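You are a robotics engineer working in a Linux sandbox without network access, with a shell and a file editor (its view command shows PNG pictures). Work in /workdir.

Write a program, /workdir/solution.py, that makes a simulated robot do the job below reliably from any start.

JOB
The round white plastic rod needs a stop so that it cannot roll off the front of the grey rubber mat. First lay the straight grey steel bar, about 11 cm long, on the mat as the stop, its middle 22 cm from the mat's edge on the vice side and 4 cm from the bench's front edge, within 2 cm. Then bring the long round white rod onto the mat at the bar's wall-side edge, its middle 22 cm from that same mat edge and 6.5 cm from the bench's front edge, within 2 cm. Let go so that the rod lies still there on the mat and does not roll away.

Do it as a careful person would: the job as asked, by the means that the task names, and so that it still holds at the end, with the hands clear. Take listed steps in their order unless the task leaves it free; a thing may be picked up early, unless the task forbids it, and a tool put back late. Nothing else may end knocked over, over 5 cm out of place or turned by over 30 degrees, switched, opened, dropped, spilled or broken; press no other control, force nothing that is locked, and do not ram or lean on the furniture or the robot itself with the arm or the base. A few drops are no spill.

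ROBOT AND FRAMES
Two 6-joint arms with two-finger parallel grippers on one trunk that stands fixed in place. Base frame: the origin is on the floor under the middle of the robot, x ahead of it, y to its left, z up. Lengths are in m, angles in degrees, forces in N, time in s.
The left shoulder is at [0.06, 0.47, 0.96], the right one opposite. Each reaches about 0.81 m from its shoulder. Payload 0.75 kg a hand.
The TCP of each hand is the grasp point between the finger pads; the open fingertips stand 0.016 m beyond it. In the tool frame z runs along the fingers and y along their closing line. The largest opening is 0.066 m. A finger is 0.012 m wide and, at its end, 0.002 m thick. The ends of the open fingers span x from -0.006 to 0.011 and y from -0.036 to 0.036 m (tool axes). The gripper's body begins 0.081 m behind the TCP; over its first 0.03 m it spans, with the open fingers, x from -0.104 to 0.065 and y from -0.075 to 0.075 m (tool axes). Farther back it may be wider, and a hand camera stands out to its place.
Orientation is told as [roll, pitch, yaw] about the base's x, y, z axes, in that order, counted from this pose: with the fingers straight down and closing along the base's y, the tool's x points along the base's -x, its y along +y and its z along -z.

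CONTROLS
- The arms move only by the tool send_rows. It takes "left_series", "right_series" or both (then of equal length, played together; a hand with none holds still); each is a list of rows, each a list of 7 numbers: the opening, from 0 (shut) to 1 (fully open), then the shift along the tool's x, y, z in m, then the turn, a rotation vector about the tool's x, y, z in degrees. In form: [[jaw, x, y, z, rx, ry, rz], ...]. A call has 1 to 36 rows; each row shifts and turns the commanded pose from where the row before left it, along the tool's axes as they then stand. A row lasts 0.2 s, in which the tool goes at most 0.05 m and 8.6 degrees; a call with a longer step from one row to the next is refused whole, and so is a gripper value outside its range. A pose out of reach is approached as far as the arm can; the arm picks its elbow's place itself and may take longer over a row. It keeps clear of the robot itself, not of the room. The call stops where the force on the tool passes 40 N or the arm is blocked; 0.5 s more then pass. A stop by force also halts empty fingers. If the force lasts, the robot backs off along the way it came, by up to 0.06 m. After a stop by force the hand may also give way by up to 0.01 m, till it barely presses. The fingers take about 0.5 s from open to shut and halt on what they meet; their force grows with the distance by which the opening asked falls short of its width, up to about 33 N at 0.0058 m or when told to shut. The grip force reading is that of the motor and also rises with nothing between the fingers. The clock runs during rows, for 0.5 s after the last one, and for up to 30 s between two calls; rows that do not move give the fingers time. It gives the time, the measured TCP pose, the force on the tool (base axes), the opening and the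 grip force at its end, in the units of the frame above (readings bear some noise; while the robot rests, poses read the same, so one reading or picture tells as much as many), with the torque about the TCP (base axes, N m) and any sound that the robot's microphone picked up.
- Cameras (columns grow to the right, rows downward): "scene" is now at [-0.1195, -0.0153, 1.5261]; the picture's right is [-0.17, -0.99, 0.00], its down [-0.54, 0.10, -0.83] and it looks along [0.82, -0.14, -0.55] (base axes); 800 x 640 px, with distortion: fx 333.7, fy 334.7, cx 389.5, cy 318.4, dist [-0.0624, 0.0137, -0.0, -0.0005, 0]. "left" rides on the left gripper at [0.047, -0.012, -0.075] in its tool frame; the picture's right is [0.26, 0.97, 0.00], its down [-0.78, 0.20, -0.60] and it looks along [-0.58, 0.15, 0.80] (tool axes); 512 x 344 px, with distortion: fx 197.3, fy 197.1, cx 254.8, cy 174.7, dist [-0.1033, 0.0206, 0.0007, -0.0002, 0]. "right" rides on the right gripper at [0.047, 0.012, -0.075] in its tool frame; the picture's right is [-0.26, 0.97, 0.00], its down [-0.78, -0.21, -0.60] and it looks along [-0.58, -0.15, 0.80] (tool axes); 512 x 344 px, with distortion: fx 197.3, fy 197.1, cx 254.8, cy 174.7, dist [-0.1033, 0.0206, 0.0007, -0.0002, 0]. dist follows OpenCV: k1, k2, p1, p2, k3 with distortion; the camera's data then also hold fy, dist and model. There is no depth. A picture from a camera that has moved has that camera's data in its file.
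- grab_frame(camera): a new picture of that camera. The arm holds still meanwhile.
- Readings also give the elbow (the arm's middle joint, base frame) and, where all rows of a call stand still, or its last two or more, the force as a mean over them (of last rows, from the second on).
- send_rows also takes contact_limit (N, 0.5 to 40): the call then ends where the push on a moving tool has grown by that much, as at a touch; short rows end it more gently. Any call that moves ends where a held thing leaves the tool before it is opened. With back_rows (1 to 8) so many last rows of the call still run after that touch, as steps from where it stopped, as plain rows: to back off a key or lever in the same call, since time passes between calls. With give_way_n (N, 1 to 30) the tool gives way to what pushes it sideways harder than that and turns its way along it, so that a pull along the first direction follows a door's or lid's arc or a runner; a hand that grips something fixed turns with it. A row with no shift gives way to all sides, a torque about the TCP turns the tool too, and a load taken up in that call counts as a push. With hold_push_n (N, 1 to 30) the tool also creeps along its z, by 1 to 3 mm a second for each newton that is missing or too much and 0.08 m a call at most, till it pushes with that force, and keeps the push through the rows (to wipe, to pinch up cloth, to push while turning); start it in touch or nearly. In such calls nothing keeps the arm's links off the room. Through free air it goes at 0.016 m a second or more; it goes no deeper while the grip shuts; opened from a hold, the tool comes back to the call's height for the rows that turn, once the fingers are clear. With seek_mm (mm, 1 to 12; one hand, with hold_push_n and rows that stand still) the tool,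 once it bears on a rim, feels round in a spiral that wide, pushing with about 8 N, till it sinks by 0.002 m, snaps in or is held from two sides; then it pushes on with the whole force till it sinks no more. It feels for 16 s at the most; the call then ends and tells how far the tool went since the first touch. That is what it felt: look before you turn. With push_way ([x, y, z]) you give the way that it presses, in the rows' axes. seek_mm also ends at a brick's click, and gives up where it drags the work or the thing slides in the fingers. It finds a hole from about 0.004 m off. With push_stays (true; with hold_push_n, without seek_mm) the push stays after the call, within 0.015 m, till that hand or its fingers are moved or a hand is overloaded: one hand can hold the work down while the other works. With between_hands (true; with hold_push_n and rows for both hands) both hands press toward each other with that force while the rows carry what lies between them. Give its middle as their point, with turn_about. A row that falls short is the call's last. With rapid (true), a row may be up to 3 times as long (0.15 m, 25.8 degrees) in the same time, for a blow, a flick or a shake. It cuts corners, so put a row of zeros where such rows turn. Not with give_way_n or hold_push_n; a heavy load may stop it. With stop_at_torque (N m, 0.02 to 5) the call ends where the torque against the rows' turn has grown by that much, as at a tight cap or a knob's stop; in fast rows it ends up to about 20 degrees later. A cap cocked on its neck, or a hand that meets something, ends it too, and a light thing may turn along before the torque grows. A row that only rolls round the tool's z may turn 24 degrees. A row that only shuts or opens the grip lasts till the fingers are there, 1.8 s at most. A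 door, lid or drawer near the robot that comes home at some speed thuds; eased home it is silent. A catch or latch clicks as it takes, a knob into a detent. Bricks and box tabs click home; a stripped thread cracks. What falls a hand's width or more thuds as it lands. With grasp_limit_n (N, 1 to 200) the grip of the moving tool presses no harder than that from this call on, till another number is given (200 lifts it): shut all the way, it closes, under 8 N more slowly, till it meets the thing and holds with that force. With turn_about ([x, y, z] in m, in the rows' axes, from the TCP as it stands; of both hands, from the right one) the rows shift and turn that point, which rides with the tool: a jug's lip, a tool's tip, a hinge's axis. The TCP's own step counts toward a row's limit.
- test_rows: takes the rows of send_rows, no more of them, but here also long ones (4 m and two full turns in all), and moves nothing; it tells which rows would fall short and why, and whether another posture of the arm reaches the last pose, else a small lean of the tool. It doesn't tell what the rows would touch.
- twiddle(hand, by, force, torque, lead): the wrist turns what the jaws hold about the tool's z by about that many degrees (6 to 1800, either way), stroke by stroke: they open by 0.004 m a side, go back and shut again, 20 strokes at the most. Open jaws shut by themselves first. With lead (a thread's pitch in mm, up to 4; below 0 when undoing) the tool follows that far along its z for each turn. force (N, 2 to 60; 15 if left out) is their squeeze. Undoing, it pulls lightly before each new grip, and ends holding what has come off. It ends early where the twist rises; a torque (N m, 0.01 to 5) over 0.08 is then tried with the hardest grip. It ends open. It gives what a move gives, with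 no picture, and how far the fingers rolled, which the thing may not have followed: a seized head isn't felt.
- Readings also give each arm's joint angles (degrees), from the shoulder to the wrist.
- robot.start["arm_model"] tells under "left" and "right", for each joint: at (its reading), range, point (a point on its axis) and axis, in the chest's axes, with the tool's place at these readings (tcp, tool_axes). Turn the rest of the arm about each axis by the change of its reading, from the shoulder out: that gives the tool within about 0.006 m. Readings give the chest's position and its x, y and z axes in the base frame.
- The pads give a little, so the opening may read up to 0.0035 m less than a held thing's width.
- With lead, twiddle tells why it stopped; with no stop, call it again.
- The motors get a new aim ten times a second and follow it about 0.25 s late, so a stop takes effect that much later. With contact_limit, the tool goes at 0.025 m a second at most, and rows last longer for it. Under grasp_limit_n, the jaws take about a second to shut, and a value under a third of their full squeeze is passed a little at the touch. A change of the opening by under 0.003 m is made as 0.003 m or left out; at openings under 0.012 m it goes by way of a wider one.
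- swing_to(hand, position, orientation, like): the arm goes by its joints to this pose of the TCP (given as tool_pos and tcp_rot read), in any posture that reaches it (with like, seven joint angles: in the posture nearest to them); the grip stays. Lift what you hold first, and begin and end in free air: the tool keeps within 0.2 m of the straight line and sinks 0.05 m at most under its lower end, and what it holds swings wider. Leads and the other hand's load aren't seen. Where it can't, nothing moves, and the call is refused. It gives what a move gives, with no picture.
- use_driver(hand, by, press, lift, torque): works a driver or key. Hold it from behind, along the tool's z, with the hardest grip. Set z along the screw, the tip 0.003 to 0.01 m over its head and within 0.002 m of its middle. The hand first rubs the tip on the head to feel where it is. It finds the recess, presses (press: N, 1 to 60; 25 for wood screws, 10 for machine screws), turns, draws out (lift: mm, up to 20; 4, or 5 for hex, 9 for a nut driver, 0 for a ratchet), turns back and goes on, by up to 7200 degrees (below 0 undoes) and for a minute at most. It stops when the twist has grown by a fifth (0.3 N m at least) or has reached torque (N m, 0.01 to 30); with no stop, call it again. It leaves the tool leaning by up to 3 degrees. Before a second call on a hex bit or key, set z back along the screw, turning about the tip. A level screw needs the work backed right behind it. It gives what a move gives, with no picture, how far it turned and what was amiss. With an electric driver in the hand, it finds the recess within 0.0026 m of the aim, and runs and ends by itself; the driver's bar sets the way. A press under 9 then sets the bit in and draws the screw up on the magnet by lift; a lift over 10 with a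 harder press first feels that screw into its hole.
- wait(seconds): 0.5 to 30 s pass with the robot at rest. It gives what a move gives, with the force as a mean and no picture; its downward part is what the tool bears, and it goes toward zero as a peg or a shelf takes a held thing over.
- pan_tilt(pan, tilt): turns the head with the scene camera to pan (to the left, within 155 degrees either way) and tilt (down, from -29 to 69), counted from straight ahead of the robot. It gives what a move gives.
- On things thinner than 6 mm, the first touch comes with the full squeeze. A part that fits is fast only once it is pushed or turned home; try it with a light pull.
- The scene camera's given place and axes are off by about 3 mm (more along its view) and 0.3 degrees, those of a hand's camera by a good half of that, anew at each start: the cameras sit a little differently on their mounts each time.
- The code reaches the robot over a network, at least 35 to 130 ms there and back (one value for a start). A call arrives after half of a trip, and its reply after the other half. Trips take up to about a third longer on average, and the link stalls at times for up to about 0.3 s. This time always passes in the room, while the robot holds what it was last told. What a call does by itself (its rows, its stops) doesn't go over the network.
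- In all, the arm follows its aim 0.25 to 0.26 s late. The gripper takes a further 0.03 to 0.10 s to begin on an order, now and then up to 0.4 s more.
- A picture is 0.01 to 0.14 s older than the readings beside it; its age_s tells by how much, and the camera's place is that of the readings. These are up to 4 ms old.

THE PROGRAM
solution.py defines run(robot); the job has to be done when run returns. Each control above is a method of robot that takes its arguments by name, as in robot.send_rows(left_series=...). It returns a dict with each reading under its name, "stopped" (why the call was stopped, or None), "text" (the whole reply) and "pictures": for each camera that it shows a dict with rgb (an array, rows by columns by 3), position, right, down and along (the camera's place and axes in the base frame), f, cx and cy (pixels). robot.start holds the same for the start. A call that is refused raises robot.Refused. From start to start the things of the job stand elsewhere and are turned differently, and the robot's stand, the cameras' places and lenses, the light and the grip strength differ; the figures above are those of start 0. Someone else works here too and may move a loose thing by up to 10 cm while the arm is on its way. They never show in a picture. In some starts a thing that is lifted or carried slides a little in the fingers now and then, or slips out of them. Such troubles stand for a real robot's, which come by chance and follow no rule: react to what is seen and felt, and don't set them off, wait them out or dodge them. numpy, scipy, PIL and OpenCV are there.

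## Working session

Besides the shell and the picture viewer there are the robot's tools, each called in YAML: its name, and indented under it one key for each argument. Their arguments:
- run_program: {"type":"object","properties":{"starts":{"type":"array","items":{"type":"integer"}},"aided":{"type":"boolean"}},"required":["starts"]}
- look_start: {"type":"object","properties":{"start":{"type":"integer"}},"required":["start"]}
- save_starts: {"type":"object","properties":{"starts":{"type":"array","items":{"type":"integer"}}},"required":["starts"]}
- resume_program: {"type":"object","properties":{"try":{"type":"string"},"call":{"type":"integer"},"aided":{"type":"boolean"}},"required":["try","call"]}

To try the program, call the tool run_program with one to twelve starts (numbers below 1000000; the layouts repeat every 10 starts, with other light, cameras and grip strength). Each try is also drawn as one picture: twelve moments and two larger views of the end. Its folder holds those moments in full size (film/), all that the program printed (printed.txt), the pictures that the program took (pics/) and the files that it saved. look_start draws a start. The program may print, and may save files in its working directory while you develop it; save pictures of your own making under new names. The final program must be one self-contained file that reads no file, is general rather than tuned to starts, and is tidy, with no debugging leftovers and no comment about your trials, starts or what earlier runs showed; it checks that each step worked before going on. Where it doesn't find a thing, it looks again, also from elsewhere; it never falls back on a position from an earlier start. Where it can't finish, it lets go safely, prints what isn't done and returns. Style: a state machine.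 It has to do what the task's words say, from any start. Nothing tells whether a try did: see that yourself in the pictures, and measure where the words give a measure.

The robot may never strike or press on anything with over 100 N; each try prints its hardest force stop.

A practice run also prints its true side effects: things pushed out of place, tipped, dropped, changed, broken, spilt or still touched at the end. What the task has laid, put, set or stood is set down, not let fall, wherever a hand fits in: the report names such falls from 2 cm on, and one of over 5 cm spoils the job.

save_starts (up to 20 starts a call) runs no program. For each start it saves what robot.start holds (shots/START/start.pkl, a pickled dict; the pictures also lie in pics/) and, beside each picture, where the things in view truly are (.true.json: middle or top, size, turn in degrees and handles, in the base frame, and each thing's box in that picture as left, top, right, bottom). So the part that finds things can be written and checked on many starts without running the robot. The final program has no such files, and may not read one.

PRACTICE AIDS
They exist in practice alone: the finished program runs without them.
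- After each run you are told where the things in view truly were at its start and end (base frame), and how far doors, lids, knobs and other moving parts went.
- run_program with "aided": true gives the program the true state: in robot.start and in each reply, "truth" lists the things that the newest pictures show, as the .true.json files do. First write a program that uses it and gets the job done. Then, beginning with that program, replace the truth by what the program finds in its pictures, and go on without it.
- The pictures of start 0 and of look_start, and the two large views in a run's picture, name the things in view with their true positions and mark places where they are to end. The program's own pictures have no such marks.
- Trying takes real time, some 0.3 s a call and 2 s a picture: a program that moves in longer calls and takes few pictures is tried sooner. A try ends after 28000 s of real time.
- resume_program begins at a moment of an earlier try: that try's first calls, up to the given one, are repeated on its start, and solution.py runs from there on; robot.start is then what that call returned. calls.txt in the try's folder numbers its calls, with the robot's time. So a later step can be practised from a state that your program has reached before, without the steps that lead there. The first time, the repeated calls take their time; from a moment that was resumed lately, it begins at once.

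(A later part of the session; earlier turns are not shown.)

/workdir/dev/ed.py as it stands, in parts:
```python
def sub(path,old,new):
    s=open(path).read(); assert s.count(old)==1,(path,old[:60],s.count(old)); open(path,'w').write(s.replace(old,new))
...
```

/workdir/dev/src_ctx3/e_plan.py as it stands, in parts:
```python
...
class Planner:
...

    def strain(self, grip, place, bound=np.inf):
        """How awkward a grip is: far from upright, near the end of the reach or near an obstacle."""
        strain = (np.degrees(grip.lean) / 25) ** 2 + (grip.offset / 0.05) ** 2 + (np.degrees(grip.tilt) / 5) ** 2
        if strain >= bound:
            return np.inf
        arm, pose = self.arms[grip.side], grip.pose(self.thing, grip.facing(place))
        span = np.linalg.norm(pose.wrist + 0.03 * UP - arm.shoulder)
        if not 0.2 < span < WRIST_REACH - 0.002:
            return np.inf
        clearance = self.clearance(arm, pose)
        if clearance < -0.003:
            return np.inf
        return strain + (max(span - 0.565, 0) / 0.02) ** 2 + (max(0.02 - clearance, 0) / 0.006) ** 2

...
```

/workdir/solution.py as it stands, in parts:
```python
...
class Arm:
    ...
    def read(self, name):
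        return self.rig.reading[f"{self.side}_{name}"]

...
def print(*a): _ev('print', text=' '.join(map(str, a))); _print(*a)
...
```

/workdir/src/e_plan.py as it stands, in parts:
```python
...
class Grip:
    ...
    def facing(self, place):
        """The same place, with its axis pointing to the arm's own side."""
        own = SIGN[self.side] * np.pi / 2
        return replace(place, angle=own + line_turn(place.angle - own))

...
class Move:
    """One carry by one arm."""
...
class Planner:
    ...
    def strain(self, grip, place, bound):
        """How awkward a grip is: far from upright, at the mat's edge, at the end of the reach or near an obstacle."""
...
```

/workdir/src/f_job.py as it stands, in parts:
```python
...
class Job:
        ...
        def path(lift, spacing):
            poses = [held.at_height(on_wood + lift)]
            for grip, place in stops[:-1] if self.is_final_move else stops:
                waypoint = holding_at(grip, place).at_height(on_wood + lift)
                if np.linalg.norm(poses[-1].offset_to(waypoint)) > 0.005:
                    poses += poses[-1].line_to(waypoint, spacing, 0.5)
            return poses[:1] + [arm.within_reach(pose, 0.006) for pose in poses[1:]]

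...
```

```bash
cd /workdir && cat src/e_plan.py
```

```text
# ---------------------------------------------------------------- planning

# The u at which things are carried past the bar's place.
LANE = 0.079


@dataclass(frozen=True)
class Grip:
    """How a hand holds a thing: leaning and off its middle toward the arm's own side, and tilted across it."""
    side: str
    lean: float
    offset: float
    tilt: float

    def facing(self, place):
        """The same place, with its axis pointing to the arm's own side."""
        own = SIGN[self.side] * np.pi / 2
        return replace(place, angle=own + line_turn(place.angle - own))

    def pose(self, thing, place):
        """The fingers around the thing, with their tips on the surface that it lies on."""
        axes = (turn_about_up(place.angle + np.pi) @ FINGERS_DOWN
                @ Rotation.from_euler("XY", [self.tilt, -self.lean]).as_matrix())
        below = thing.height / 2 - 0.006 * abs(np.sin(self.lean)) - thing.width / 2 * abs(np.sin(self.tilt))
        tips = place.middle + (self.offset - below * np.tan(self.lean)) * place.axis - below * UP
        return Pose(tips - TIP * axes[:, 2], axes)

    def reach(self, thing):
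        return REACH_WITH_BAR if thing is BAR else REACH

    @property
    def awkwardness(self):
        return (np.degrees(self.lean) / 25) ** 4 + (self.offset / 0.05) ** 2 + (np.degrees(self.tilt) / 6) ** 2

    @property
    def is_steep(self):
        return abs(self.tilt) > np.radians(12)

    def can_lift(self, thing):
        """A steep grip, or one at the heavy bar's end, is only good for drawing the thing along the bench."""
        return not self.is_steep and (thing is ROD or self.offset == 0)


class Hook(Grip):
    """The shut fingertips behind a thing's far edge. They may tilt much more than a grip, and so reach farther."""

    def pose(self, thing, place):
        axes = super().pose(thing, place).axes
        beyond = (thing.width / 2 + 0.007) * place.across * np.sign(place.across @ axes[:, 2])
        tips = place.middle + self.offset * place.axis + beyond + thing.height / 2 * UP
        return Pose(tips - TIP * axes[:, 2], axes)

    def reach(self, thing):
        return REACH

    @property
    def awkwardness(self):
        return (np.degrees(self.lean) / 25) ** 2 + (self.offset / 0.03) ** 2 + (np.degrees(self.tilt) / 30) ** 2


@dataclass(frozen=True)
class Station:
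    """A place with, for each arm and each hold, the easiest grip there, its strain and whether it can lift."""
    place: Place
    grips: tuple
    strains: np.ndarray
    lifts: np.ndarray


@dataclass(frozen=True)
class Move:
    """One carry by one arm."""
    cost: float
    pick: Grip
    put: Grip
    source: Place
    target: Place


class Planner:
    """Chooses the arm and its grip, and places to grip anew or change hands where one grip cannot do it all."""
    EACH_MOVE = 5.0
    FINGER_ROOM = 0.005
    LEANS = np.radians(np.r_[-20:12:4, 12:41:2])
    TILTS = np.radians([0, -3, 3, -6, 6, -10, 10, -14, 14, -18, 18, -22, 22, -26, 26])

    def __init__(self, obstacles, arms, thing, places):
        self.obstacles, self.bench, self.arms, self.thing = obstacles, obstacles.bench, arms, thing
        self.neighbour = places[other_than(thing)]
        self.holds = list(product(SIGN, self.LEANS, (0.0, 0.02, 0.04) if thing is ROD else (0.0, 0.035)))
        wrist = box_corners((-0.035, -0.035, -0.125), (0.035, 0.035, -0.230))
        fingers = finger_parts(FINGER_WEDGE, thing.width + 2 * self.FINGER_ROOM)
        parts = [between_corners(part, 5) for part in fingers]
        parts += [between_corners(part, 2) for part in (HAND_BODY, HAND_CAMERA, HAND_BRACKET, wrist)]
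        self.hand = np.unique(np.vstack(parts).round(4), axis=0)

    def gap(self, place):
        """The free space between the thing, lying here, and the other one."""
        if self.neighbour is None:
            return np.inf
        lines = [p.middle[:2] + np.linspace(-0.5, 0.5, 80)[:, None] * (t.length - t.width / 2) * p.axis[:2]
                 for t, p in ((self.thing, place), (other_than(self.thing), self.neighbour))]
        return np.linalg.norm(lines[0][:, None] - lines[1], axis=-1).min() - (BAR.width + ROD.width) / 2

    def clearance(self, arm, pose):
        """The least distance of the hand and the forearm from the obstacles."""
        forearm = np.linspace(pose.wrist, arm.elbow_for(pose), 20)
        return min(self.obstacles.clearance(pose.points(self.hand)), self.obstacles.clearance(forearm) - FOREARM_RADIUS)

    def strain(self, grip, place, bound):
        """How awkward a grip is: far from upright, at the mat's edge, at the end of the reach or near an obstacle."""
        strain = grip.awkwardness
        if strain >= bound:
            return np.inf
        arm, pose = self.arms[grip.side], grip.pose(self.thing, grip.facing(place))
        middle, tips = self.bench.coordinates(np.array([place.middle, pose.points(TIP * UP)]))[:, 1]
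        spare = grip.reach(self.thing) - np.linalg.norm(pose.wrist + 0.03 * UP - arm.shoulder)
        strain += 4 * (tips * np.sign(middle) < 0.015) + (max(0.02 - spare, 0) / 0.008) ** 2
        if strain >= bound or not 0 < spare < 0.37:
            return np.inf
        clearance = self.clearance(arm, pose)
        return strain + (max(0.02 - clearance, 0) / 0.006) ** 2 if clearance > -0.003 else np.inf

    def easiest(self, grips, place):
        """The least strain among these grips, and the grip that has it or None."""
        least, easiest = np.inf, None
        for grip in grips:
            strain = self.strain(grip, place, least)
            if strain < least:
                least, easiest = strain, grip
        return least, easiest

    def station(self, place, most_tilt):
        tilts = self.TILTS[np.abs(self.TILTS) <= np.radians(most_tilt)]
        strains, grips = zip(*(self.easiest([Grip(*hold, tilt) for tilt in tilts], place) for hold in self.holds))
        lifts = [grip is not None and grip.can_lift(self.thing) for grip in grips]
        return Station(place, grips, np.array(strains), np.array(lifts))

    def carry(self, start, end, may_draw=False):
        """The best carry by one arm. The thing stays level only if the hold is the same at both ends."""
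        costs = self.EACH_MOVE + start.strains + end.strains + np.where(start.lifts, 0, 1 if may_draw else np.inf)
        best = np.argmin(costs)
        return Move(costs[best], start.grips[best], end.grips[best], start.place, end.place)

    def first_move(self, source, goal):
        """The first carry of the easiest way from the source to the goal in up to three carries, or None."""
        start, stations = self.station(source, 26), [self.station(goal, 6)]
        if self.carry(start, stations[0]).cost > 2 * self.EACH_MOVE:
            stations += [self.station(place, 10) for place in self.midway_places(source)]
        costs = np.array([[self.carry(a, b).cost for b in stations] for a in stations])
        costs[0, 0] = 0
        to_go = np.min(costs + costs[:, 0], 1)
        moves = [self.carry(start, station, self.may_draw(source, station.place)) for station in stations]
        totals = to_go + [move.cost for move in moves]
        if not np.isfinite(totals.min()):
            return self.fetch(source) if self.thing is BAR else None
        best = moves[np.argmin(totals)]
        return replace(best, source=best.pick.facing(best.source), target=best.put.facing(best.target))

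    def fetch(self, source):
        """The move that hooks the bar and draws it toward the front edge, or None."""
        target = replace(source, middle=source.middle - 0.05 * heading(self.bench.angle))
        if self.gap(target) < 0.03 or self.bench.coordinates(target.middle)[0] < LANE:
            return None
        tilts = np.radians(np.r_[-52:-20:3, 22:53:3])
        hooks = [Hook(*hook) for hook in product(SIGN, self.LEANS, (0.0, -0.02, 0.02, 0.035), tilts)]
        costs = [self.strain(hook, source, np.inf) for hook in hooks]
        costs = [cost + self.strain(hook, target, np.inf) if cost < np.inf else cost for hook, cost in zip(hooks, costs)]
        hook = hooks[np.argmin(costs)]
        return Move(min(costs), hook, hook, hook.facing(source), hook.facing(target)) if min(costs) < np.inf else None

    def midway_places(self, source):
        """Places where the thing lies flat, wholly on the wood or mostly on the mat, with room for the fingers."""
        on_wood = self.thing.length / 2 + 0.012
        vs = np.r_[on_wood + 0.03, on_wood, -0.025 - np.arange(5) * 0.025]
        for u, v in product(0.034 + np.arange(6) * 0.012, vs):
            place = self.bench.place(self.thing, u, v)
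            if np.linalg.norm(place.middle - source.middle) > 0.02 and self.gap(place) > 0.016:
                yield place

    def route(self, source, target):
        """The places that the carried thing passes: across into a free lane, along it, and on to the target.

        A bar from far back first lines up with the passage between the grinder's disc and the vice's plate.
        """
        (u, v, _), (to_u, to_v, _) = self.bench.coordinates(np.array([source.middle, target.middle]))
        if self.thing is BAR:
            lane, passage = np.clip(u, to_u, max(to_u, LANE)), self.obstacles.vice - BAR.length / 2 - 0.03
            stops = [(u, passage), (lane, passage)] if u > 0.14 and v > 0 else [(lane, v)]
            stops += [(lane, max(to_v, min(v, -0.07))), (to_u, to_v)]
        else:
            stops = [(max(to_u, LANE), v), (max(to_u, LANE), to_v), (to_u, to_v)]
        return [replace(self.bench.place(self.thing, *stop), angle=target.angle) for stop in stops]

    def may_draw(self, source, target):
        """Whether the route goes neither up onto the mat nor across the other thing."""
        ends = [source] + self.route(source, target)
        passed = [replace(b, middle=middle)
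                  for a, b in zip(ends, ends[1:]) for middle in np.linspace(a.middle, b.middle, 6)]
        return target.middle[2] < source.middle[2] + 0.004 and all(self.gap(place) > 0.004 for place in passed)
```

```bash
cd /workdir && cat src/f_job.py
```

```text
# ---------------------------------------------------------------- the job

# Heights above the grasp.
SEARCH_LOOK = 0.130
FAR_LOOK = 0.090
NEAR_LOOK = 0.040
LIFT = 0.027
DRAW = 0.012

# How far below the bar's top the soft arm is aimed, which makes it press with a few newtons.
PRESS_DEPTH = 0.016

# The (u, v) over which a hand looks for a missing thing.
SEARCH_SPOTS = ((0.08, 0.12), (0.16, 0.12), (0.08, 0.0), (0.08, -0.12), (0.08, -0.24))

# From the bar's middle to the rod's: with a finger between them, the most that the open hand spans, and at the end.
ROD_LAID = 0.0295
ROD_SPANNED = 0.0355
ROD_SNUG = 0.0235


class State(Enum):
    STOW = auto()
    SURVEY = auto()
    SEARCH = auto()
    PLAN = auto()
    FETCH = auto()
    APPROACH = auto()
    GRASP = auto()
    CARRY = auto()
    LINE_UP = auto()
    SET_DOWN = auto()
    RELEASE = auto()
    SNUG = auto()
    WATCH = auto()
    RECOVER = auto()
    GIVE_UP = auto()
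    DONE = auto()


class Job:
    """Each state is a method that returns the next state. A Setback leads to RECOVER and a fresh survey."""
    MOST_PLANS = 20
    MOST_SETBACKS = 12
    TROUBLES = (Setback, ValueError, cv2.error)

    def __init__(self, robot):
        self.rig = Rig(robot)
        self.arms = {side: Arm(self.rig, side) for side in SIGN}
        self.head = np.array(robot.start["pictures"]["scene"]["position"])
        self.bench = self.obstacles = None
        self.places = {BAR: None, ROD: None}
        self.rod_from_bar = None
        self.rod_was_laid = False
        self.plans = self.setbacks = 0
        self.thing = self.planner = self.move = self.arm = self.grip = self.grasp_pose = self.put_pose = None
        self.trouble = ""

    def run(self):
        state = State.STOW
        while state is not State.DONE:
            try:
                state = getattr(self, state.name.lower())()
            except self.TROUBLES as setback:
                self.setbacks += 1
                self.trouble = str(setback)
                print(f"{state.name}: {setback}")
                state = State.RECOVER if self.setbacks < self.MOST_SETBACKS else State.GIVE_UP

    # ---- looking

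    def head_view(self, point, aside, lower):
        x, y, z = point - self.head
        self.rig.do("pan_tilt", pan=float(np.degrees(np.arctan2(y, x)) * 0.8 + aside),
                    tilt=float(np.clip(np.degrees(np.arctan2(-z, np.hypot(x, y))) + lower, 30, 66)))
        return self.rig.view("scene")

    @staticmethod
    def sight(view, thing, expected, along, across, turn):
        """Where a hand's camera sees a thing, in the terms of that arm's readings."""
        place = Outline(view, thing, expected, FROM_HAND).fit(along, across, turn)
        if place.score < 0.3:
            raise Setback(f"the hand's camera does not find the {thing.name} where it was")
        return replace(place, middle=np.r_[place.middle[:2], expected.middle[2]])

    def sight_pair(self, bar, reach):
        """The bar near this place, and the way from its middle to the rod that was laid behind it."""
        view = self.arm.view()
        bar = self.sight(view, BAR, bar, 2 * reach, reach, 0.1)
        view.hide(bar.corners(BAR), 0)
        expected = Place(bar.middle + ROD_LAID * self.wallward(bar) + UP * (ROD.height - BAR.height) / 2, bar.angle)
        return bar, self.sight(view, ROD, expected, 0.02, 0.016, 0.14).middle - bar.middle

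    def wallward(self, place):
        """The direction across a place that leads to the wall."""
        return place.across * np.sign(place.across @ heading(self.bench.angle))

    def goal(self, thing):
        return self.bench.place(thing, *thing.goal)

    def planner_for(self, thing):
        return Planner(self.obstacles, self.arms, thing, self.places)

    def is_placed(self, thing):
        """The bar's tolerance is closer as long as it can be put right without disturbing the rod."""
        place, bar = self.places[thing], self.places[BAR]
        if place is None or bar is None:
            return False
        off = np.linalg.norm(self.bench.coordinates(place.middle)[:2] - thing.goal)
        if thing is BAR:
            parallel_to, in_place = self.goal(BAR), off < (0.014 if self.rod_was_laid else 0.010)
        else:
            behind = (place.middle - bar.middle) @ self.wallward(bar)
            parallel_to, in_place = bar, off < 0.015 and 0.012 < behind < ROD_SPANNED
        return in_place and abs(line_turn(place.angle - parallel_to.angle)) < np.radians(8)

    @property
    def is_final_move(self):
        return self.thing is ROD and np.allclose(self.move.target.middle, self.goal(ROD).middle)

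    # ---- moving

    def reach_over(self, pose, height):
        """From above, to where the hand's camera has the whole of a thing in view."""
        self.arm.parked = False
        self.arm.move(self.arm.within_reach(pose.at_height(TRANSIT_Z), 0.015), pace=0.04)
        self.hover(pose, height)

    def hover(self, pose, height):
        lookout = pose.shifted(height * UP + 0.015 * pose.axes[:, 0] * [1, 1, 0])
        self.arm.move(self.arm.within_reach(lookout, 0.005))

    def check_hold(self):
        if not self.arm.holds(self.thing):
            raise Setback(f"the {self.thing.name} is not in the fingers")

    def let_go(self):
        """Open a little and rise straight, so that no finger drags the thing or its neighbour."""
        self.arm.set_opening(self.arm.opening + (0.007 if self.thing is ROD else 0.012))
        self.arm.rise(0.035)

    def make_free(self):
        """Set down what is still held, and get the fingers clear."""
        arm = self.arm
        if arm is None or arm.parked:
            return
        if self.thing and arm.holds(self.thing):
            arm.lower_to_touch(arm.pose.at_height(BENCH_Z - 0.01))
            self.let_go()
        elif arm.pose.position[2] < MAT_Z + 0.06:
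            arm.rise(0.03)

    def park_arms(self):
        for arm in self.arms.values():
            arm.park()

    def carrying_height(self, passed):
        """How far above its height on the wood the thing goes through these places."""
        planner, source = self.planner, self.move.source
        if not self.move.pick.can_lift(self.thing):
            return self.bench.surface(source.middle) - BENCH_Z + DRAW
        if all(planner.gap(place) > 0.008 for place in passed):
            return LIFT
        return max(LIFT, planner.neighbour.middle[2] + other_than(self.thing).height / 2 - BENCH_Z + 0.015)

    # ---- the states

    def stow(self):
        self.park_arms()
        return State.SURVEY

    def survey(self):
        """With the head's camera, from up to three directions."""
        self.places = {BAR: None, ROD: None}
        for aside, lower in ((0, 0), (20, 8), (-20, -8)):
            if self.bench is None:
                self.bench = find_bench(self.head_view(np.array([0.4, 0.0, BENCH_Z]), 2 * aside, lower))
            if self.bench is None:
                continue
            view = self.head_view(self.bench.corner, aside, lower)
            bench = find_bench(view)
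            if bench is None:
                continue
            self.bench, self.obstacles = bench, Obstacles(view, bench)
            bar = find_thing(view, bench, self.obstacles.vice, BAR) or self.places[BAR]
            rod = find_thing(view, bench, self.obstacles.vice, ROD, behind=bar) or self.places[ROD]
            if bar and rod is None and self.rod_from_bar is not None:
                rod = Place(bar.middle + self.rod_from_bar, bar.angle)
            self.places = {BAR: bar, ROD: rod}
            if bar and rod:
                return State.PLAN
        if self.obstacles is None:
            raise Setback("the bench's front edge and the mat are not found")
        return State.SEARCH

    def search(self):
        """What the head's camera misses may lie behind something, so a hand's camera looks from above."""
        for thing in (BAR, ROD):
            beside = self.places[other_than(thing)]
            spots = [self.bench.place(thing, *spot) for spot in SEARCH_SPOTS]
            if beside:
                spots.insert(0, self.bench.place(thing, *self.bench.coordinates(beside.middle)[:2]))
            for spot in spots:
                self.places[thing] = self.places[thing] or self.look_around(thing, spot)
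        self.park_arms()
        return State.PLAN

    def look_around(self, thing, spot):
        grips = [Grip(side, lean, 0.0, 0.0) for side in SIGN for lean in Planner.LEANS]
        grip = self.planner_for(thing).easiest(grips, spot)[1]
        if grip is None:
            return None
        if self.arm is not self.arms[grip.side]:
            self.park_arms()
        self.arm, spot = self.arms[grip.side], grip.facing(spot)
        self.reach_over(grip.pose(thing, spot), SEARCH_LOOK)
        view, error = self.arm.view(), np.zeros(3)
        other, beside = other_than(thing), self.places[other_than(thing)]
        if beside and np.linalg.norm(beside.middle - spot.middle) < 0.08:
            seen = self.sight(view, other, beside, 0.04, 0.025, 0.1)
            view.hide(seen.corners(other), 1)
            error = seen.middle - beside.middle
        found = Outline(view, thing, spot, FROM_HAND).fit(0.07, 0.09, 0.6)
        u, v, _ = self.bench.coordinates(found.middle - error)
        found = replace(self.bench.place(thing, u, v), angle=found.angle, score=found.score)
        return found if found.score > 0.6 and u > 0 and self.obstacles.clearance(found.middle[None]) > 0.003 else None

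    def plan(self):
        thing = self.thing = next((thing for thing in (BAR, ROD) if not self.is_placed(thing)), None)
        if thing is None:
            print("Done: the bar lies on the mat as the stop, and the rod lies still at its wall side.")
            return State.DONE
        self.plans += 1
        if self.plans > self.MOST_PLANS or self.places[thing] is None:
            self.trouble = f"the {thing.name} is not found" if self.places[thing] is None else "too many attempts"
            return State.GIVE_UP
        self.rod_from_bar = None
        self.planner = self.planner_for(thing)
        self.move = self.planner.first_move(self.places[thing], self.goal(thing))
        if self.move is None:
            raise Setback(f"no hand can safely take the {thing.name} where it lies")
        self.arm = self.arms[self.move.pick.side]
        return State.FETCH if isinstance(self.move.pick, Hook) else State.APPROACH

    def fetch(self):
        """Hook a bar that no grip reaches, and draw it nearer. The next survey shows how far it came."""
        arm, move, hook = self.arm, self.move, self.move.pick
        arm.set_opening(0.0)
        self.reach_over(hook.pose(BAR, move.source), FAR_LOOK)
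        seen = self.sight(arm.view(), BAR, move.source, 0.025, 0.02, 0.15)
        for _ in range(2):
            arm.settle(hook.pose(BAR, seen).shifted(NEAR_LOOK * UP), 0.003)
            seen = self.sight(arm.view(), BAR, seen, 0.015, 0.012, 0.08)
        arm.touch_down(hook.pose(BAR, seen))
        pressing = arm.pose.shifted(-PRESS_DEPTH * UP)
        arm.slide([pressing, pressing.shifted(move.target.middle - move.source.middle)])
        arm.rise(0.035)
        return State.STOW

    def approach(self):
        """Look again and again on the way down, until the thing has kept its place between two near looks."""
        arm, thing, grip, source = self.arm, self.thing, self.move.pick, self.move.source
        self.reach_over(grip.pose(thing, source), FAR_LOOK)
        first = seen = self.sight(arm.view(), thing, source, 0.05, 0.03, 0.15)
        if np.linalg.norm(first.middle - source.middle) > 0.035:
            raise Setback(f"the {thing.name} is no longer where it was")
        finger = 0.010 if thing is ROD else 0.004
        room = min((self.planner.gap(source) - finger) / 2,
                   Planner.FINGER_ROOM + self.planner.clearance(arm, grip.pose(thing, source)))
        arm.set_opening(thing.width + 2 * np.clip(room, 0.0035, 0.008))
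        for look in range(5):
            arm.settle(grip.pose(thing, seen).shifted(NEAR_LOOK * UP), 0.003)
            before, seen = seen, self.sight(arm.view(), thing, seen, 0.03, 0.012, 0.08)
            along, across = (seen.middle - first.middle) @ np.array([seen.axis, seen.across]).T
            if abs(across) > 0.012 or (thing is BAR and abs(along) > 0.02):
                raise Setback(f"the {thing.name} is no longer where it was")
            if thing is ROD:  # Its ends are out of view from this near.
                seen = replace(seen, middle=seen.middle - along * seen.axis)
            if look and abs((seen.middle - before.middle) @ seen.across) < 0.002:
                self.grasp_pose = grip.pose(thing, seen)
                return State.GRASP
        raise Setback(f"the {thing.name} does not lie still")

    def grasp(self):
        """In a steep grip one finger rests on the bench first. The other gets lower once they are nearly shut."""
        self.arm.touch_down(self.grasp_pose)
        if self.move.pick.is_steep:
            self.arm.set_opening(np.hypot(self.thing.width, self.thing.height) + 0.002)
            self.arm.lower_to_touch(self.grasp_pose.shifted(-0.025 * UP))
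        self.arm.set_opening(0.0)
        self.check_hold()
        return State.CARRY

    def carry(self):
        """Low over the bench, so that a slip does no harm."""
        arm, thing, move = self.arm, self.thing, self.move
        held, planned, across = arm.pose, move.pick.pose(thing, move.source), move.source.across
        misreading = held.position - planned.position - across * ((held.position - self.grasp_pose.position) @ across)
        twist = turn_about_up(planned.offset_to(self.grasp_pose)[5])

        def holding_at(grip, place):
            pose = grip.pose(thing, place)
            return Pose(pose.position + misreading, twist @ pose.axes)

        def path(lift, spacing):
            poses = [held.at_height(on_wood + lift)]
            for grip, place in stops[:-1] if self.is_final_move else stops:
                waypoint = holding_at(grip, place).at_height(on_wood + lift)
                if np.linalg.norm(poses[-1].offset_to(waypoint)) > 0.005:
                    poses += poses[-1].line_to(waypoint, spacing, 0.5)
            return poses[:1] + [arm.within_reach(pose, 0.006) for pose in poses[1:]]

        self.put_pose = holding_at(move.put, move.target)
        route = self.planner.route(move.source, move.target)
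        stops = [(move.pick, place) for place in route[:-2]] + [(move.put, place) for place in route[-2:]]
        on_wood = max(held.position[2], planned.position[2]) - self.bench.surface(move.source.middle) + BENCH_Z
        passed = [replace(move.target, middle=move.source.middle + pose.position - held.position)
                  for pose in path(LIFT, 0.01)]
        lifted, *onward = path(self.carrying_height(passed), 0.07)
        arm.settle(lifted, 0.004)
        self.check_hold()
        for pose in onward:
            arm.move(pose, pace=0.012)
            self.check_hold()
        return State.LINE_UP if self.is_final_move else State.SET_DOWN

    def line_up(self):
        """The head's camera shows where the rod sits in the fingers, and the hand's camera where the bar lies."""
        arm, move = self.arm, self.move
        still_to_go = self.put_pose.position - arm.pose.position
        expected = replace(move.target, middle=move.target.middle - still_to_go)
        seen = Outline(arm.view("scene"), ROD, expected, HELD).fit(0.04, 0.012, 0.08)
        if seen.score > 0.55:
            self.put_pose = self.put_pose.shifted(expected.axis * ((expected.middle - seen.middle) @ expected.axis))

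        misreading = self.put_pose.position - move.put.pose(ROD, move.target).position
        bar = replace(move.put.facing(self.places[BAR]), middle=self.places[BAR].middle + misreading)
        abreast = -move.put.offset * move.target.axis
        if move.put.offset:
            arm.move(arm.pose.shifted(abreast), pace=0.012)
        for _ in range(2):
            view = arm.view()
            view.hide(arm.held_corners(ROD, move.put.lean), 3)
            bar = self.sight(view, BAR, bar, 0.03, 0.014, 0.1)
            back, rod = self.wallward(bar), move.target.middle + misreading
            rod = rod + back * (ROD_LAID - (rod - bar.middle) @ back)
            self.put_pose = move.put.pose(ROD, Place(rod, bar.angle))
            arm.settle(self.put_pose.shifted(0.020 * UP + abreast), 0.002)
            self.check_hold()
        return State.SET_DOWN

    def set_down(self):
        self.arm.touch_down(self.put_pose)
        self.check_hold()
        return State.RELEASE

    def release(self):
        self.let_go()
        if not self.is_final_move:
            return State.STOW
        self.rod_was_laid = True
        return State.SNUG

    def spanning(self, bar, centre):
        """The open hand over both things, its middle this far behind the bar's."""
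        return self.grip.pose(BAR, replace(bar, middle=bar.middle + centre * self.wallward(bar)))

    def snug(self):
        """A finger needed room between the two, so the open hand now spans both and eases the rod up to the bar."""
        arm, bar = self.arm, self.move.put.facing(self.places[BAR])
        rear_finger_lower = np.radians(-3) * (bar.across @ self.wallward(bar))
        grips = [Grip(arm.side, lean, 0.0, rear_finger_lower) for lean in Planner.LEANS]
        self.grip = self.planner_for(BAR).easiest(grips, bar)[1] or self.move.put
        arm.set_opening(FULL_OPENING)
        self.hover(self.spanning(bar, 0.008), FAR_LOOK)
        bar, _ = self.sight_pair(bar, 0.02)
        for _ in range(3):
            arm.settle(self.spanning(bar, 0.008).shifted(NEAR_LOOK * UP), 0.003)
            bar, to_rod = self.sight_pair(bar, 0.01)
            behind = to_rod @ self.wallward(bar)
            if not ROD_SNUG + 0.003 < behind < ROD_SPANNED:
                break
            front, rear = -BAR.width / 2 - 0.001, ROD_SNUG + ROD.width / 2
            centre = max((front + rear) / 2, behind + ROD.width / 2 + 0.004 - FULL_OPENING / 2)
            arm.touch_down(self.spanning(bar, centre))
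            arm.ease_opening(2 * (centre - front))
            arm.set_opening(FULL_OPENING - 0.008)
            arm.rise(0.035)
            arm.set_opening(FULL_OPENING)
        self.hover(self.spanning(bar, 0.008), FAR_LOOK)
        return State.WATCH

    def watch(self):
        """The rod has to keep its place. The bar may hide it from the head's camera, so that place is kept in mind."""
        bar, before = self.sight_pair(self.grip.facing(self.places[BAR]), 0.02)
        self.rig.do("wait", seconds=2.0)
        bar, after = self.sight_pair(bar, 0.005)
        if abs((after - before) @ bar.across) > 0.001:
            raise Setback("the white rod is not at rest")
        self.rod_from_bar = after
        return State.STOW

    def recover(self):
        self.make_free()
        return State.STOW

    def give_up(self):
        try:
            self.make_free()
            self.park_arms()
        except self.TROUBLES as setback:
            print(f"The hands could not be stowed: {setback}")
        undone = " and the ".join(thing.name for thing in (BAR, ROD) if not self.is_placed(thing))
        print(f"Not done: laying the {undone} ({self.trouble})." if undone else f"Not confirmed: {self.trouble}.")
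        return State.DONE


def run(robot):
    Job(robot).run()
```

resume_program:
  try: "runs/014_start39"
  call: 19
  aided: true

```text
start 39: the program ran to its end; ended at 325 s after 197 calls; force stops 0; side effects: none; picture: runs/017_start39/film.png
truly, at the start (base frame, m): tarnished steel bar middle [0.528, 0.048, 0.889], turned -90.0 degrees; rubber bench mat top [0.475, -0.36, 0.888], turned -90.0 degrees; long white rod middle [0.447, 0.036, 0.884], turned -90.0 degrees; aluminium workpiece middle [0.38, 0.237, 1.024], turned -93.0 degrees; vice jaw middle [0.368, 0.237, 0.955], slid to -0.0004 (shut -0.036, open 0.07); vice handle middle [0.274, 0.238, 0.933], turned to -39.4 degrees (shut 0.0, open 360.0); vice tommy bar middle [0.271, 0.28, 0.882], slid to -0.0 (shut 0.0, open 0.132); throttle safety catch middle [0.543, -0.237, 0.948], turned to -0.0 degrees (shut 0.0, open 65.0); air hose coupler middle [0.53, -0.297, 0.908], turned -12.0 degrees; coupler locking sleeve middle [0.534, -0.276, 0.908], slid to -0.0 (shut 0.0, open 0.005); throttle lever middle [0.551, -0.199, 0.942], turned to -0.0 degrees (shut 0.0, open 10.0); air die grinder middle [0.552, -0.194, 0.912], turned -12.0 degrees; lamp power switch middle [0.379, -0.2, 0.767], turned to 14.0 degrees (shut -14.0, open 14.0); rag can lid middle [0.7, 0.139, 1.064], turned -90.0 degrees; fine buffing disc middle [0.585, -0.043, 0.909], turned -12.0 degrees; stainless rag can middle [0.7, 0.139, 0.971], turned -90.0 degrees
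truly, at the end (base frame, m): tarnished steel bar middle [0.445, -0.302, 0.897], turned -89.0 degrees; rubber bench mat top [0.475, -0.36, 0.888], turned -90.0 degrees; long white rod middle [0.468, -0.303, 0.892], turned -89.0 degrees; aluminium workpiece middle [0.38, 0.237, 1.024], turned -92.0 degrees; vice jaw middle [0.368, 0.237, 0.955], slid to -0.0004 (shut -0.036, open 0.07); vice handle middle [0.274, 0.238, 0.933], turned to -34.9 degrees (shut 0.0, open 360.0); vice tommy bar middle [0.271, 0.276, 0.878], slid to -0.0 (shut 0.0, open 0.132); air hose coupler middle [0.53, -0.297, 0.908], turned -12.0 degrees; coupler locking sleeve middle [0.534, -0.276, 0.908], slid to -0.0 (shut 0.0, open 0.005); throttle lever middle [0.551, -0.199, 0.942], turned to -0.0 degrees (shut 0.0, open 10.0); rubber bench mat middle [0.63, -0.445, 0.884], turned -91.0 degrees
truly, parts that move: vice jaw slides from -36 (shut) to 70 (open) mm: -0.4 at the start, -0.4 to -0.4 on the way, -0.4 at the end; vice handle turns from 0 (shut) to 360 (open) degrees: -39.4 at the start, -39.4 to -34.9 on the way, -34.9 at the end; vice tommy bar slides from 0 (shut) to 132 (open) mm: -0 at the start, -0 to -0 on the way, -0 at the end; throttle safety catch turns from 0 (shut) to 65 (open) degrees: -0 at the start, -0 to -0 on the way, -0 at the end; coupler locking sleeve slides from 0 (shut) to 5 (open) mm: -0 at the start, -0 to -0 on the way, -0 at the end; throttle lever turns from 0 (shut) to 10 (open) degrees: -0 at the start, -0 to -0 on the way, -0 at the end; lamp power switch turns from -14 (shut) to 14 (open) degrees: 14 at the start, 14 to 14 on the way, 14 at the end; grinder spindle turns from 0 (shut) to 360 (open) degrees: 0 at the start, 0 to 0 on the way, 0 at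 the end
Done: the bar lies on the mat as the stop, and the rod lies still at its wall side.
```

View /workdir/runs/017_start39/film.png

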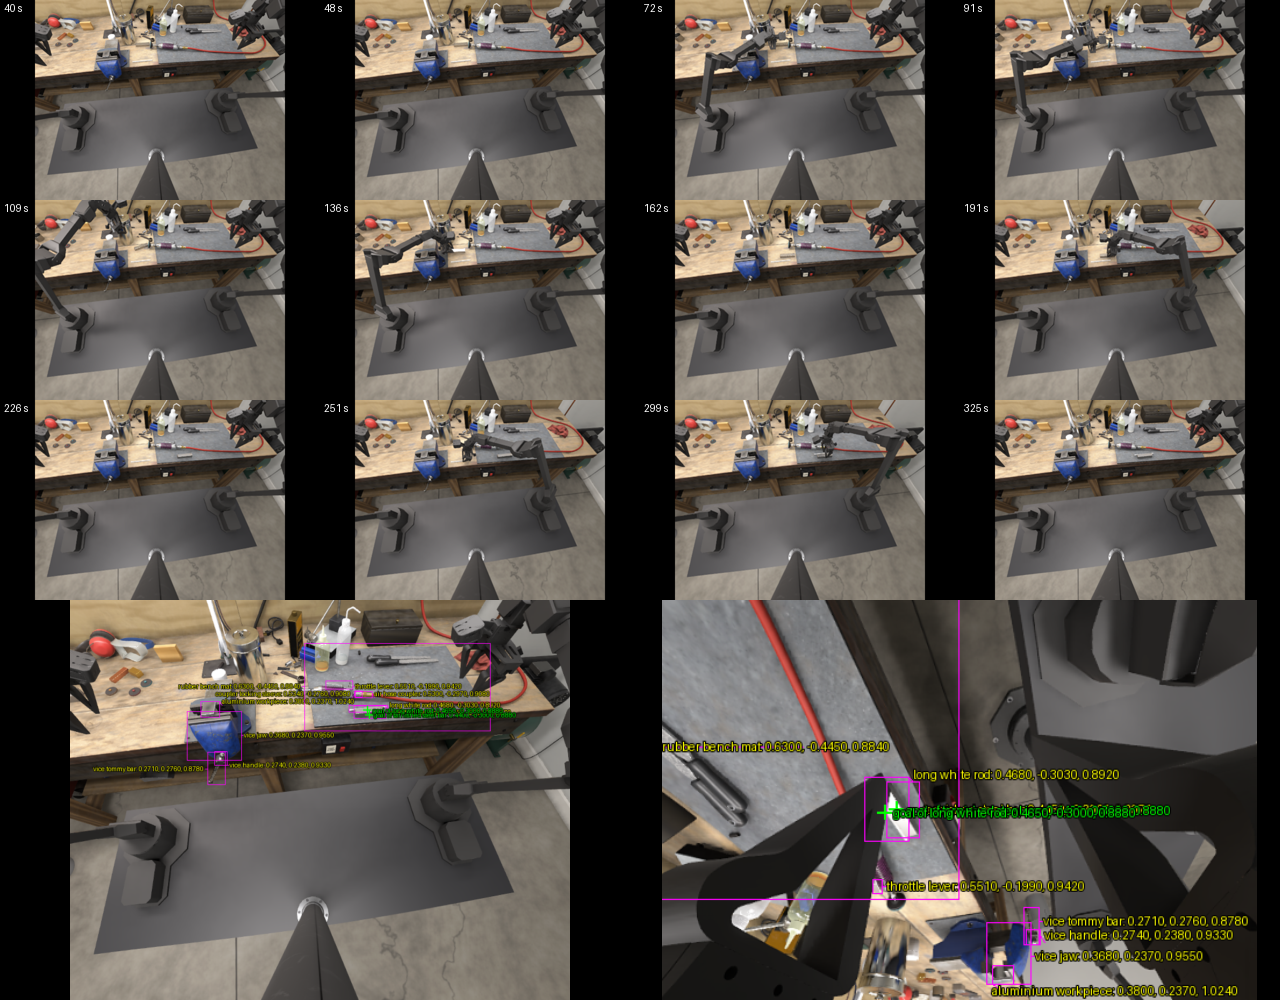

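```bash
cd /workdir && cp -r src dev/src_ctx6a && python dev/rep.py runs/017_start39 | head -90
```

```text
8   survey [ -0.1  -5.0] | bar [222.8 104.5] -91.8 s1.04 TRUE [223.0 104.0] z889.0 -92.0 | rod [ 50.6 123.4] -89.7 s1.53 TRUE [ 47.0 116.0] z884.0 -90.0
8   >> steel bar left off 0.04 lean 16 tilt -46 -46 to [0.173 0.104]
12   fit bar 0.56 [  5.7  -0.1   2.3  -1.2  -2.3  -2.3] at [223.0 105.2] -89.5  TRUE [223.0 104.0] z889.0 -92.0
15   fit bar 0.44 [  0.4  -1.9  -0.1  -2.3  -0.7  -2.8] at [225.0 105.6] -89.6  TRUE [223.0 104.0] z889.0 -92.0
17   fit bar 0.45 [ -0.1  -1.0   1.4  -2.4  -0.5  -3.0] at [226.0 105.5] -88.2  TRUE [223.0 104.0] z889.0 -92.0
39   survey [ -0.1  -5.0] | bar [197.3 110.4] -68.9 s1.09 TRUE [196.0 103.0] z889.0 -70.0 | rod [ 50.6 123.3] -89.7 s1.53 TRUE [ 47.0 116.0] z884.0 -90.0
39   >> steel bar left off 0.04 lean 32 tilt -14 -6 to [0.094 0.07 ]
42   fit bar 0.57 [ -3.5   2.6  -1.1   3.8   3.3   0.2] at [196.0 101.2] -70.0  TRUE [196.0 103.0] z889.0 -70.0
45   fit bar 0.54 [  1.3  -2.3  -0.1   3.2   3.4  -2.7] at [197.7 103.2] -70.2  TRUE [196.0 103.0] z889.0 -70.0
47   fit bar 0.56 [ -0.5   0.8  -0.6   5.6   5.9  -1.7] at [197.1 102.5] -70.8  TRUE [196.0 103.0] z889.0 -70.0
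81   survey [ -0.1  -4.0] | bar [ 90.5  67.2] -94.1 s1.37 TRUE [ 91.0  61.0] z889.0 -93.0 | rod [ 50.7 122.4] -89.7 s1.58 TRUE [ 47.0 116.0] z884.0 -90.0
81   >> steel bar right off 0.00 lean 28 tilt 6 0 to [ 0.043 -0.217]
84   fit bar 0.65 [  3.6   2.7   3.4  -2.9  -4.0   1.0] at [ 92.9  59.3] -90.7  TRUE [ 91.0  61.0] z889.0 -93.0
87   fit bar 0.61 [ -0.8  -1.1   0.3  -2.8  -1.6   0.2] at [ 91.8  60.2] -90.4  TRUE [ 91.0  61.0] z889.0 -93.0
89   fit bar 0.61 [ -1.2   0.1  -0.1  -3.1  -1.9   0.1] at [ 92.0  61.4] -90.5  TRUE [ 91.0  61.0] z889.0 -93.0
124   survey [ -0.1  -5.0] | bar [ 45.0 -215.0] -87.7 s1.15 TRUE [ 45.0 -222.0] z897.0 -89.0 | rod [ 50.7 123.3] -89.7 s1.51 TRUE [ 47.0 116.0] z884.0 -90.0
124   >> white rod right off 0.02 lean 26 tilt 6 3 to [ 0.065 -0.217]
127   fit rod 0.67 [ -3.1  -1.8   2.3  -2.9  -3.6  -0.4] at [ 48.8 121.4] -87.4  TRUE [ 47.0 116.0] z884.0 -90.0
130   fit rod 0.69 [ -1.5  -0.9   0.7  -1.7   0.2   0.0] at [ 47.8 122.9] -86.8  TRUE [ 47.0 116.0] z884.0 -90.0
132   fit rod 0.70 [ -0.4   0.5  -0.6  -2.9  -1.6   0.0] at [ 48.3 121.8] -87.4  TRUE [ 47.0 116.0] z884.0 -90.0
154   fit bar 0.83 [ 10.6   1.0   2.5  -1.1  -1.5   0.2] at [ 45.1 -226.3] -85.2  TRUE [ 45.0 -222.0] z897.0 -89.0
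156   fit bar 0.82 [ 15.1   0.3   0.0  -0.6  -1.5   0.4] at [ 46.7 -241.3] -85.1  TRUE [ 45.0 -222.0] z897.0 -89.0
171   fit bar 0.82 [  5.2   0.1   1.9  -0.6  -2.1   0.2] at [ 45.2 -225.2] -85.8  TRUE [ 45.0 -222.0] z897.0 -89.0
171   fit rod 0.81 [  1.6   3.2   1.3   1.2   0.8  -0.0] at [ 77.9 -224.4] -84.4  TRUE [ 77.0 -223.0] z892.0 -88.0
173   fit bar 0.83 [ -1.2   0.8   0.1  -0.3  -2.3   0.1] at [ 45.8 -224.0] -85.6  TRUE [ 45.0 -222.0] z897.0 -89.0
173   fit rod 0.81 [  0.7   3.4   1.3   0.6   0.7  -0.1] at [ 78.7 -222.2] -84.4  TRUE [ 77.0 -223.0] z892.0 -88.0
188   fit bar 0.83 [  0.0   0.3  -0.1   0.1  -2.0  -0.0] at [ 46.2 -224.0] -85.8  TRUE [ 45.0 -222.0] z897.0 -89.0
188   fit rod 0.78 [ -2.9  -6.1  -0.2  -0.8  -0.7  -0.0] at [ 69.3 -219.4] -85.9  TRUE [ 68.0 -223.0] z892.0 -89.0
190   fit bar 0.83 [  5.3   0.2   1.9  -0.8  -2.0  -0.1] at [ 45.3 -225.3] -85.8  TRUE [ 45.0 -222.0] z897.0 -89.0
190   fit rod 0.81 [  1.7  -6.4   0.0   0.4   1.0   0.0] at [ 68.5 -225.3] -85.7  TRUE [ 68.0 -223.0] z892.0 -89.0
192   fit bar 0.83 [  0.0   0.1   0.1  -0.7  -2.2  -0.2] at [ 45.4 -225.3] -85.7  TRUE [ 45.0 -222.0] z897.0 -89.0
192   fit rod 0.81 [  2.0  -6.4  -0.1   0.2   1.4  -0.0] at [ 68.6 -225.5] -85.8  TRUE [ 68.0 -223.0] z892.0 -89.0
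197   survey [ -0.1  -5.0] | bar [ 46.2 -214.3] -88.3 s1.08 TRUE [ 45.0 -222.0] z897.0 -89.0 | rod [ 69.4 -214.5] -88.3 s0.00 TRUE [ 68.0 -223.0] z892.0 -89.0
197   >> Done: the bar lies on the mat as the stop, and the rod lies still at its wall side.
calls 198 time 324.5
```

```bash
cd /workdir && cat dev/build.py && python dev/build.py final && awk 'length>120 {print FILENAME": "FNR": "length}' src/*.py; cat > dev/unused.py <<'EOF'
import ast,collections,sys
src=open('solution.py').read()
t=ast.parse(src)
defs=collections.Counter(); uses=collections.Counter()
for n in ast.walk(t):
    if isinstance(n,(ast.FunctionDef,ast.ClassDef)): defs[n.name]+=1
    elif isinstance(n,ast.Name):
        (defs if isinstance(n.ctx,ast.Store) else uses)[n.id]+=1
    elif isinstance(n,ast.Attribute):
        (defs if isinstance(n.ctx,ast.Store) else uses)[n.attr]+=1
    elif isinstance(n,ast.alias): defs[(n.asname or n.name)]+=1
print([d for d in defs if not uses[d]])
for f in ast.walk(t):
    if isinstance(f,ast.FunctionDef):
        st={a.arg for a in f.args.args}|{n.id for n in ast.walk(f) if isinstance(n,ast.Name) and isinstance(n.ctx,ast.Store)}
        ld={n.id for n in ast.walk(f) if isinstance(n,ast.Name) and isinstance(n.ctx,ast.Load)}
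        u=st-ld-{'_','self'}
        if u: print(f.name,u)
EOF
python dev/unused.py
```

```text
import sys,glob
s=''.join(open(f).read() for f in sorted(glob.glob('/workdir/src/*.py')))
if 'final' not in sys.argv: s+=open('/workdir/dev/harness.py').read()
for x in sys.argv[1:]:
    if x.endswith('.py'): s+=open(x).read()
compile(s,'solution.py','exec'); open('/workdir/solution.py','w').write(s); print(len(s.splitlines()),'lines')
1391 lines
src/e_plan.py: 170: 121
['__init__', 'stow', 'survey', 'search', 'plan', 'approach', 'grasp', 'line_up', 'set_down', 'release', 'snug', 'watch', 'recover', 'give_up', '_']
reach {'thing'}
```

```bash
cd /workdir && python - <<'EOF'
import sys; sys.path.insert(0,'dev')
from ed import sub
sub('src/e_plan.py','''        costs = [self.strain(hook, source, np.inf) for hook in hooks]
        costs = [cost + self.strain(hook, target, np.inf) if cost < np.inf else cost for hook, cost in zip(hooks, costs)]
        hook = hooks[np.argmin(costs)]
        return Move(min(costs), hook, hook, hook.facing(source), hook.facing(target)) if min(costs) < np.inf else None
''','''        hooks = [hook for hook in hooks if np.isfinite(self.strain(hook, source))]
        costs = [self.strain(hook, source) + self.strain(hook, target) for hook in hooks]
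        if not np.isfinite(costs).any():
            return None
        hook = hooks[np.argmin(costs)]
        return Move(min(costs), hook, hook, hook.facing(source), hook.facing(target))
''')
sub('src/e_plan.py','''    def strain(self, grip, place, bound):''','''    def strain(self, grip, place, bound=np.inf):''')
EOF
python dev/build.py && cat dev/t_plan.py && python dev/t_plan.py 9,223,104 2>&1 | tail -5; python dev/t_plan.py 2>&1 | tail -24
```

```text
1449 lines
import sys,time,pickle; sys.path.insert(0,'dev')
import os; os.environ['OPENBLAS_NUM_THREADS']='1'
exec(''.join(open(f'src/{n}.py').read() for n in('a_head','b_fit','c_scene','d_arm','e_plan')))
from vis import things; from kin import COR
runs={s:f'runs/003_start{s}' for s in(1,2,3,5,7)}; runs.update({s:f'runs/004_start{s}' for s in(0,4,6,8,9)})
class R: pass
def setup(s):
    L=pickle.load(open(runs[s]+'/log.pkl','rb')); T=things(L[0][2]); T.update(things(L[6][2]))
    r=R(); r.start=L[0][2]; rig=Rig(r); arms={h:Arm(rig,h) for h in SIGN}
    b=Bench(np.array([COR[s][0],COR[s][1]-.0055,0]),0.)
    ob=Obstacles.__new__(Obstacles); ob.bench=b; ob.vice=.225; ob.boxes=ob.AT_VICE+(0,.225,0); ob.grinder=(np.array([.152,-.086]),-np.array([np.sin(.2),np.cos(.2)]))
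    P={BAR:Place(np.array(T['tarnished steel bar']['centre']),np.pi/2),ROD:Place(np.array(T['long white rod']['centre']),np.pi/2)}
    return arms,b,ob,P
if __name__=='__main__':
  for job in sys.argv[1:] or '0123456789':
    s,*uv=map(int,job.split(',')); arms,b,ob,P=setup(s)
    if uv: P[BAR]=b.place(BAR,uv[0]/1e3,uv[1]/1e3)
    for th,ot in((BAR,ROD),(ROD,BAR))[:1 if uv else 2]:
        out='%s %s'%(job,th.name[-3:]); t0=time.time(); pl=Planner(ob,arms,th,P); g=b.place(th,*th.goal)
        for k in range(1 if uv else 4):
            m=pl.first_move(P[th],g)
            if m is None: out+=' NONE'; break
            a=arms[m.pick.side]; p1,p2=m.pick.pose(th,m.source),m.put.pose(th,m.target)
            out+=' | %s off %.2f c%.1f lean %.0f tilt %.0f %.0f to %s span %.3f %.3f clr %.3f %.3f'%(m.pick.side[0],m.pick.offset,m.cost,*np.degrees([m.pick.lean,m.pick.tilt,m.put.tilt]),b.coordinates(m.target.middle)[:2].round(3),*[np.linalg.norm(p.wrist+.03*UP-a.shoulder) for p in(p1,p2)],pl.clearance(a,p1),pl.clearance(a,p2))
            P[th]=m.target
            if np.linalg.norm(m.target.middle-g.middle)<1e-3: break
        print(out,'%.1fs'%(time.time()-t0))
  print(len(pl.hand))
9,223,104 bar | l off 0.04 c23.1 lean 16 tilt -46 -46 to [0.173 0.104] span 0.572 0.536 clr 0.000 0.015 6.0s
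347
0 bar | l off 0.00 c8.8 lean 26 tilt 0 -6 to [ 0.034 -0.025] span 0.516 0.555 clr 0.045 0.072 | r off 0.00 c5.0 lean 4 tilt 0 0 to [ 0.043 -0.217] span 0.540 0.427 clr 0.050 0.035 5.2s
0 rod | r off 0.04 c9.4 lean 24 tilt 3 3 to [ 0.065 -0.217] span 0.558 0.390 clr 0.069 0.014 0.6s
1 bar | l off 0.00 c5.7 lean 16 tilt 0 0 to [ 0.043 -0.217] span 0.397 0.455 clr 0.016 0.025 0.2s
1 rod | l off 0.00 c5.0 lean 0 tilt 0 0 to [ 0.065 -0.217] span 0.315 0.512 clr 0.084 0.024 0.6s
2 bar | l off 0.00 c5.0 lean 8 tilt 0 0 to [ 0.043 -0.217] span 0.442 0.544 clr 0.025 0.032 0.2s
2 rod | l off 0.00 c5.0 lean 8 tilt 0 0 to [ 0.065 -0.217] span 0.367 0.557 clr 0.035 0.025 0.7s
3 bar | l off 0.00 c5.0 lean 0 tilt 0 0 to [ 0.043 -0.217] span 0.387 0.499 clr 0.023 0.036 0.2s
3 rod | l off 0.00 c5.0 lean 0 tilt 0 0 to [ 0.065 -0.217] span 0.315 0.512 clr 0.083 0.024 0.4s
4 bar | l off 0.00 c7.9 lean 24 tilt 0 -6 to [ 0.034 -0.125] span 0.511 0.553 clr 0.036 0.052 | r off 0.00 c6.5 lean 22 tilt 3 0 to [ 0.043 -0.217] span 0.551 0.506 clr 0.039 0.031 3.2s
4 rod | l off 0.00 c5.0 lean 8 tilt 0 0 to [ 0.034 -0.05 ] span 0.458 0.558 clr 0.056 0.053 | r off 0.04 c10.3 lean 24 tilt 6 3 to [ 0.065 -0.217] span 0.562 0.488 clr 0.036 0.014 9.3s
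5 bar | l off 0.00 c5.0 lean 8 tilt 0 0 to [ 0.043 -0.217] span 0.455 0.544 clr 0.048 0.032 0.2s
5 rod | l off 0.00 c5.0 lean 8 tilt 0 0 to [ 0.065 -0.217] span 0.352 0.557 clr 0.033 0.025 0.5s
6 bar | l off 0.00 c14.5 lean 32 tilt 0 -10 to [ 0.034 -0.075] span 0.540 0.559 clr 0.029 0.073 | r off 0.00 c5.1 lean 12 tilt 0 0 to [ 0.043 -0.217] span 0.550 0.475 clr 0.037 0.033 3.1s
6 rod | l off 0.00 c7.0 lean 24 tilt 0 -3 to [ 0.034 -0.025] span 0.493 0.558 clr 0.046 0.068 | r off 0.02 c5.8 lean 16 tilt 0 0 to [ 0.065 -0.217] span 0.559 0.477 clr 0.038 0.018 5.0s
7 bar | l off 0.00 c5.0 lean 0 tilt 0 0 to [ 0.043 -0.217] span 0.335 0.473 clr 0.052 0.036 0.3s
7 rod | l off 0.00 c5.0 lean 0 tilt 0 0 to [ 0.065 -0.217] span 0.277 0.484 clr 0.052 0.024 0.5s
8 bar | l off 0.00 c12.6 lean 24 tilt 6 -10 to [ 0.058 -0.025] span 0.495 0.559 clr 0.015 0.060 | r off 0.00 c8.0 lean 24 tilt 6 0 to [ 0.043 -0.217] span 0.554 0.453 clr 0.029 0.030 3.7s
8 rod | l off 0.00 c6.9 lean 24 tilt 0 -3 to [ 0.034 -0.025] span 0.476 0.558 clr 0.050 0.068 | r off 0.02 c5.8 lean 16 tilt 0 0 to [ 0.065 -0.217] span 0.559 0.477 clr 0.038 0.018 6.3s
9 bar | l off 0.00 c17.3 lean 32 tilt -10 -10 to [0.082 0.07 ] span 0.552 0.557 clr 0.016 0.028 | r off 0.00 c9.6 lean 28 tilt 6 0 to [ 0.043 -0.217] span 0.556 0.418 clr 0.033 0.028 4.4s
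9 rod | r off 0.02 c8.6 lean 24 tilt 6 3 to [ 0.065 -0.217] span 0.562 0.429 clr 0.058 0.018 0.5s
347
```

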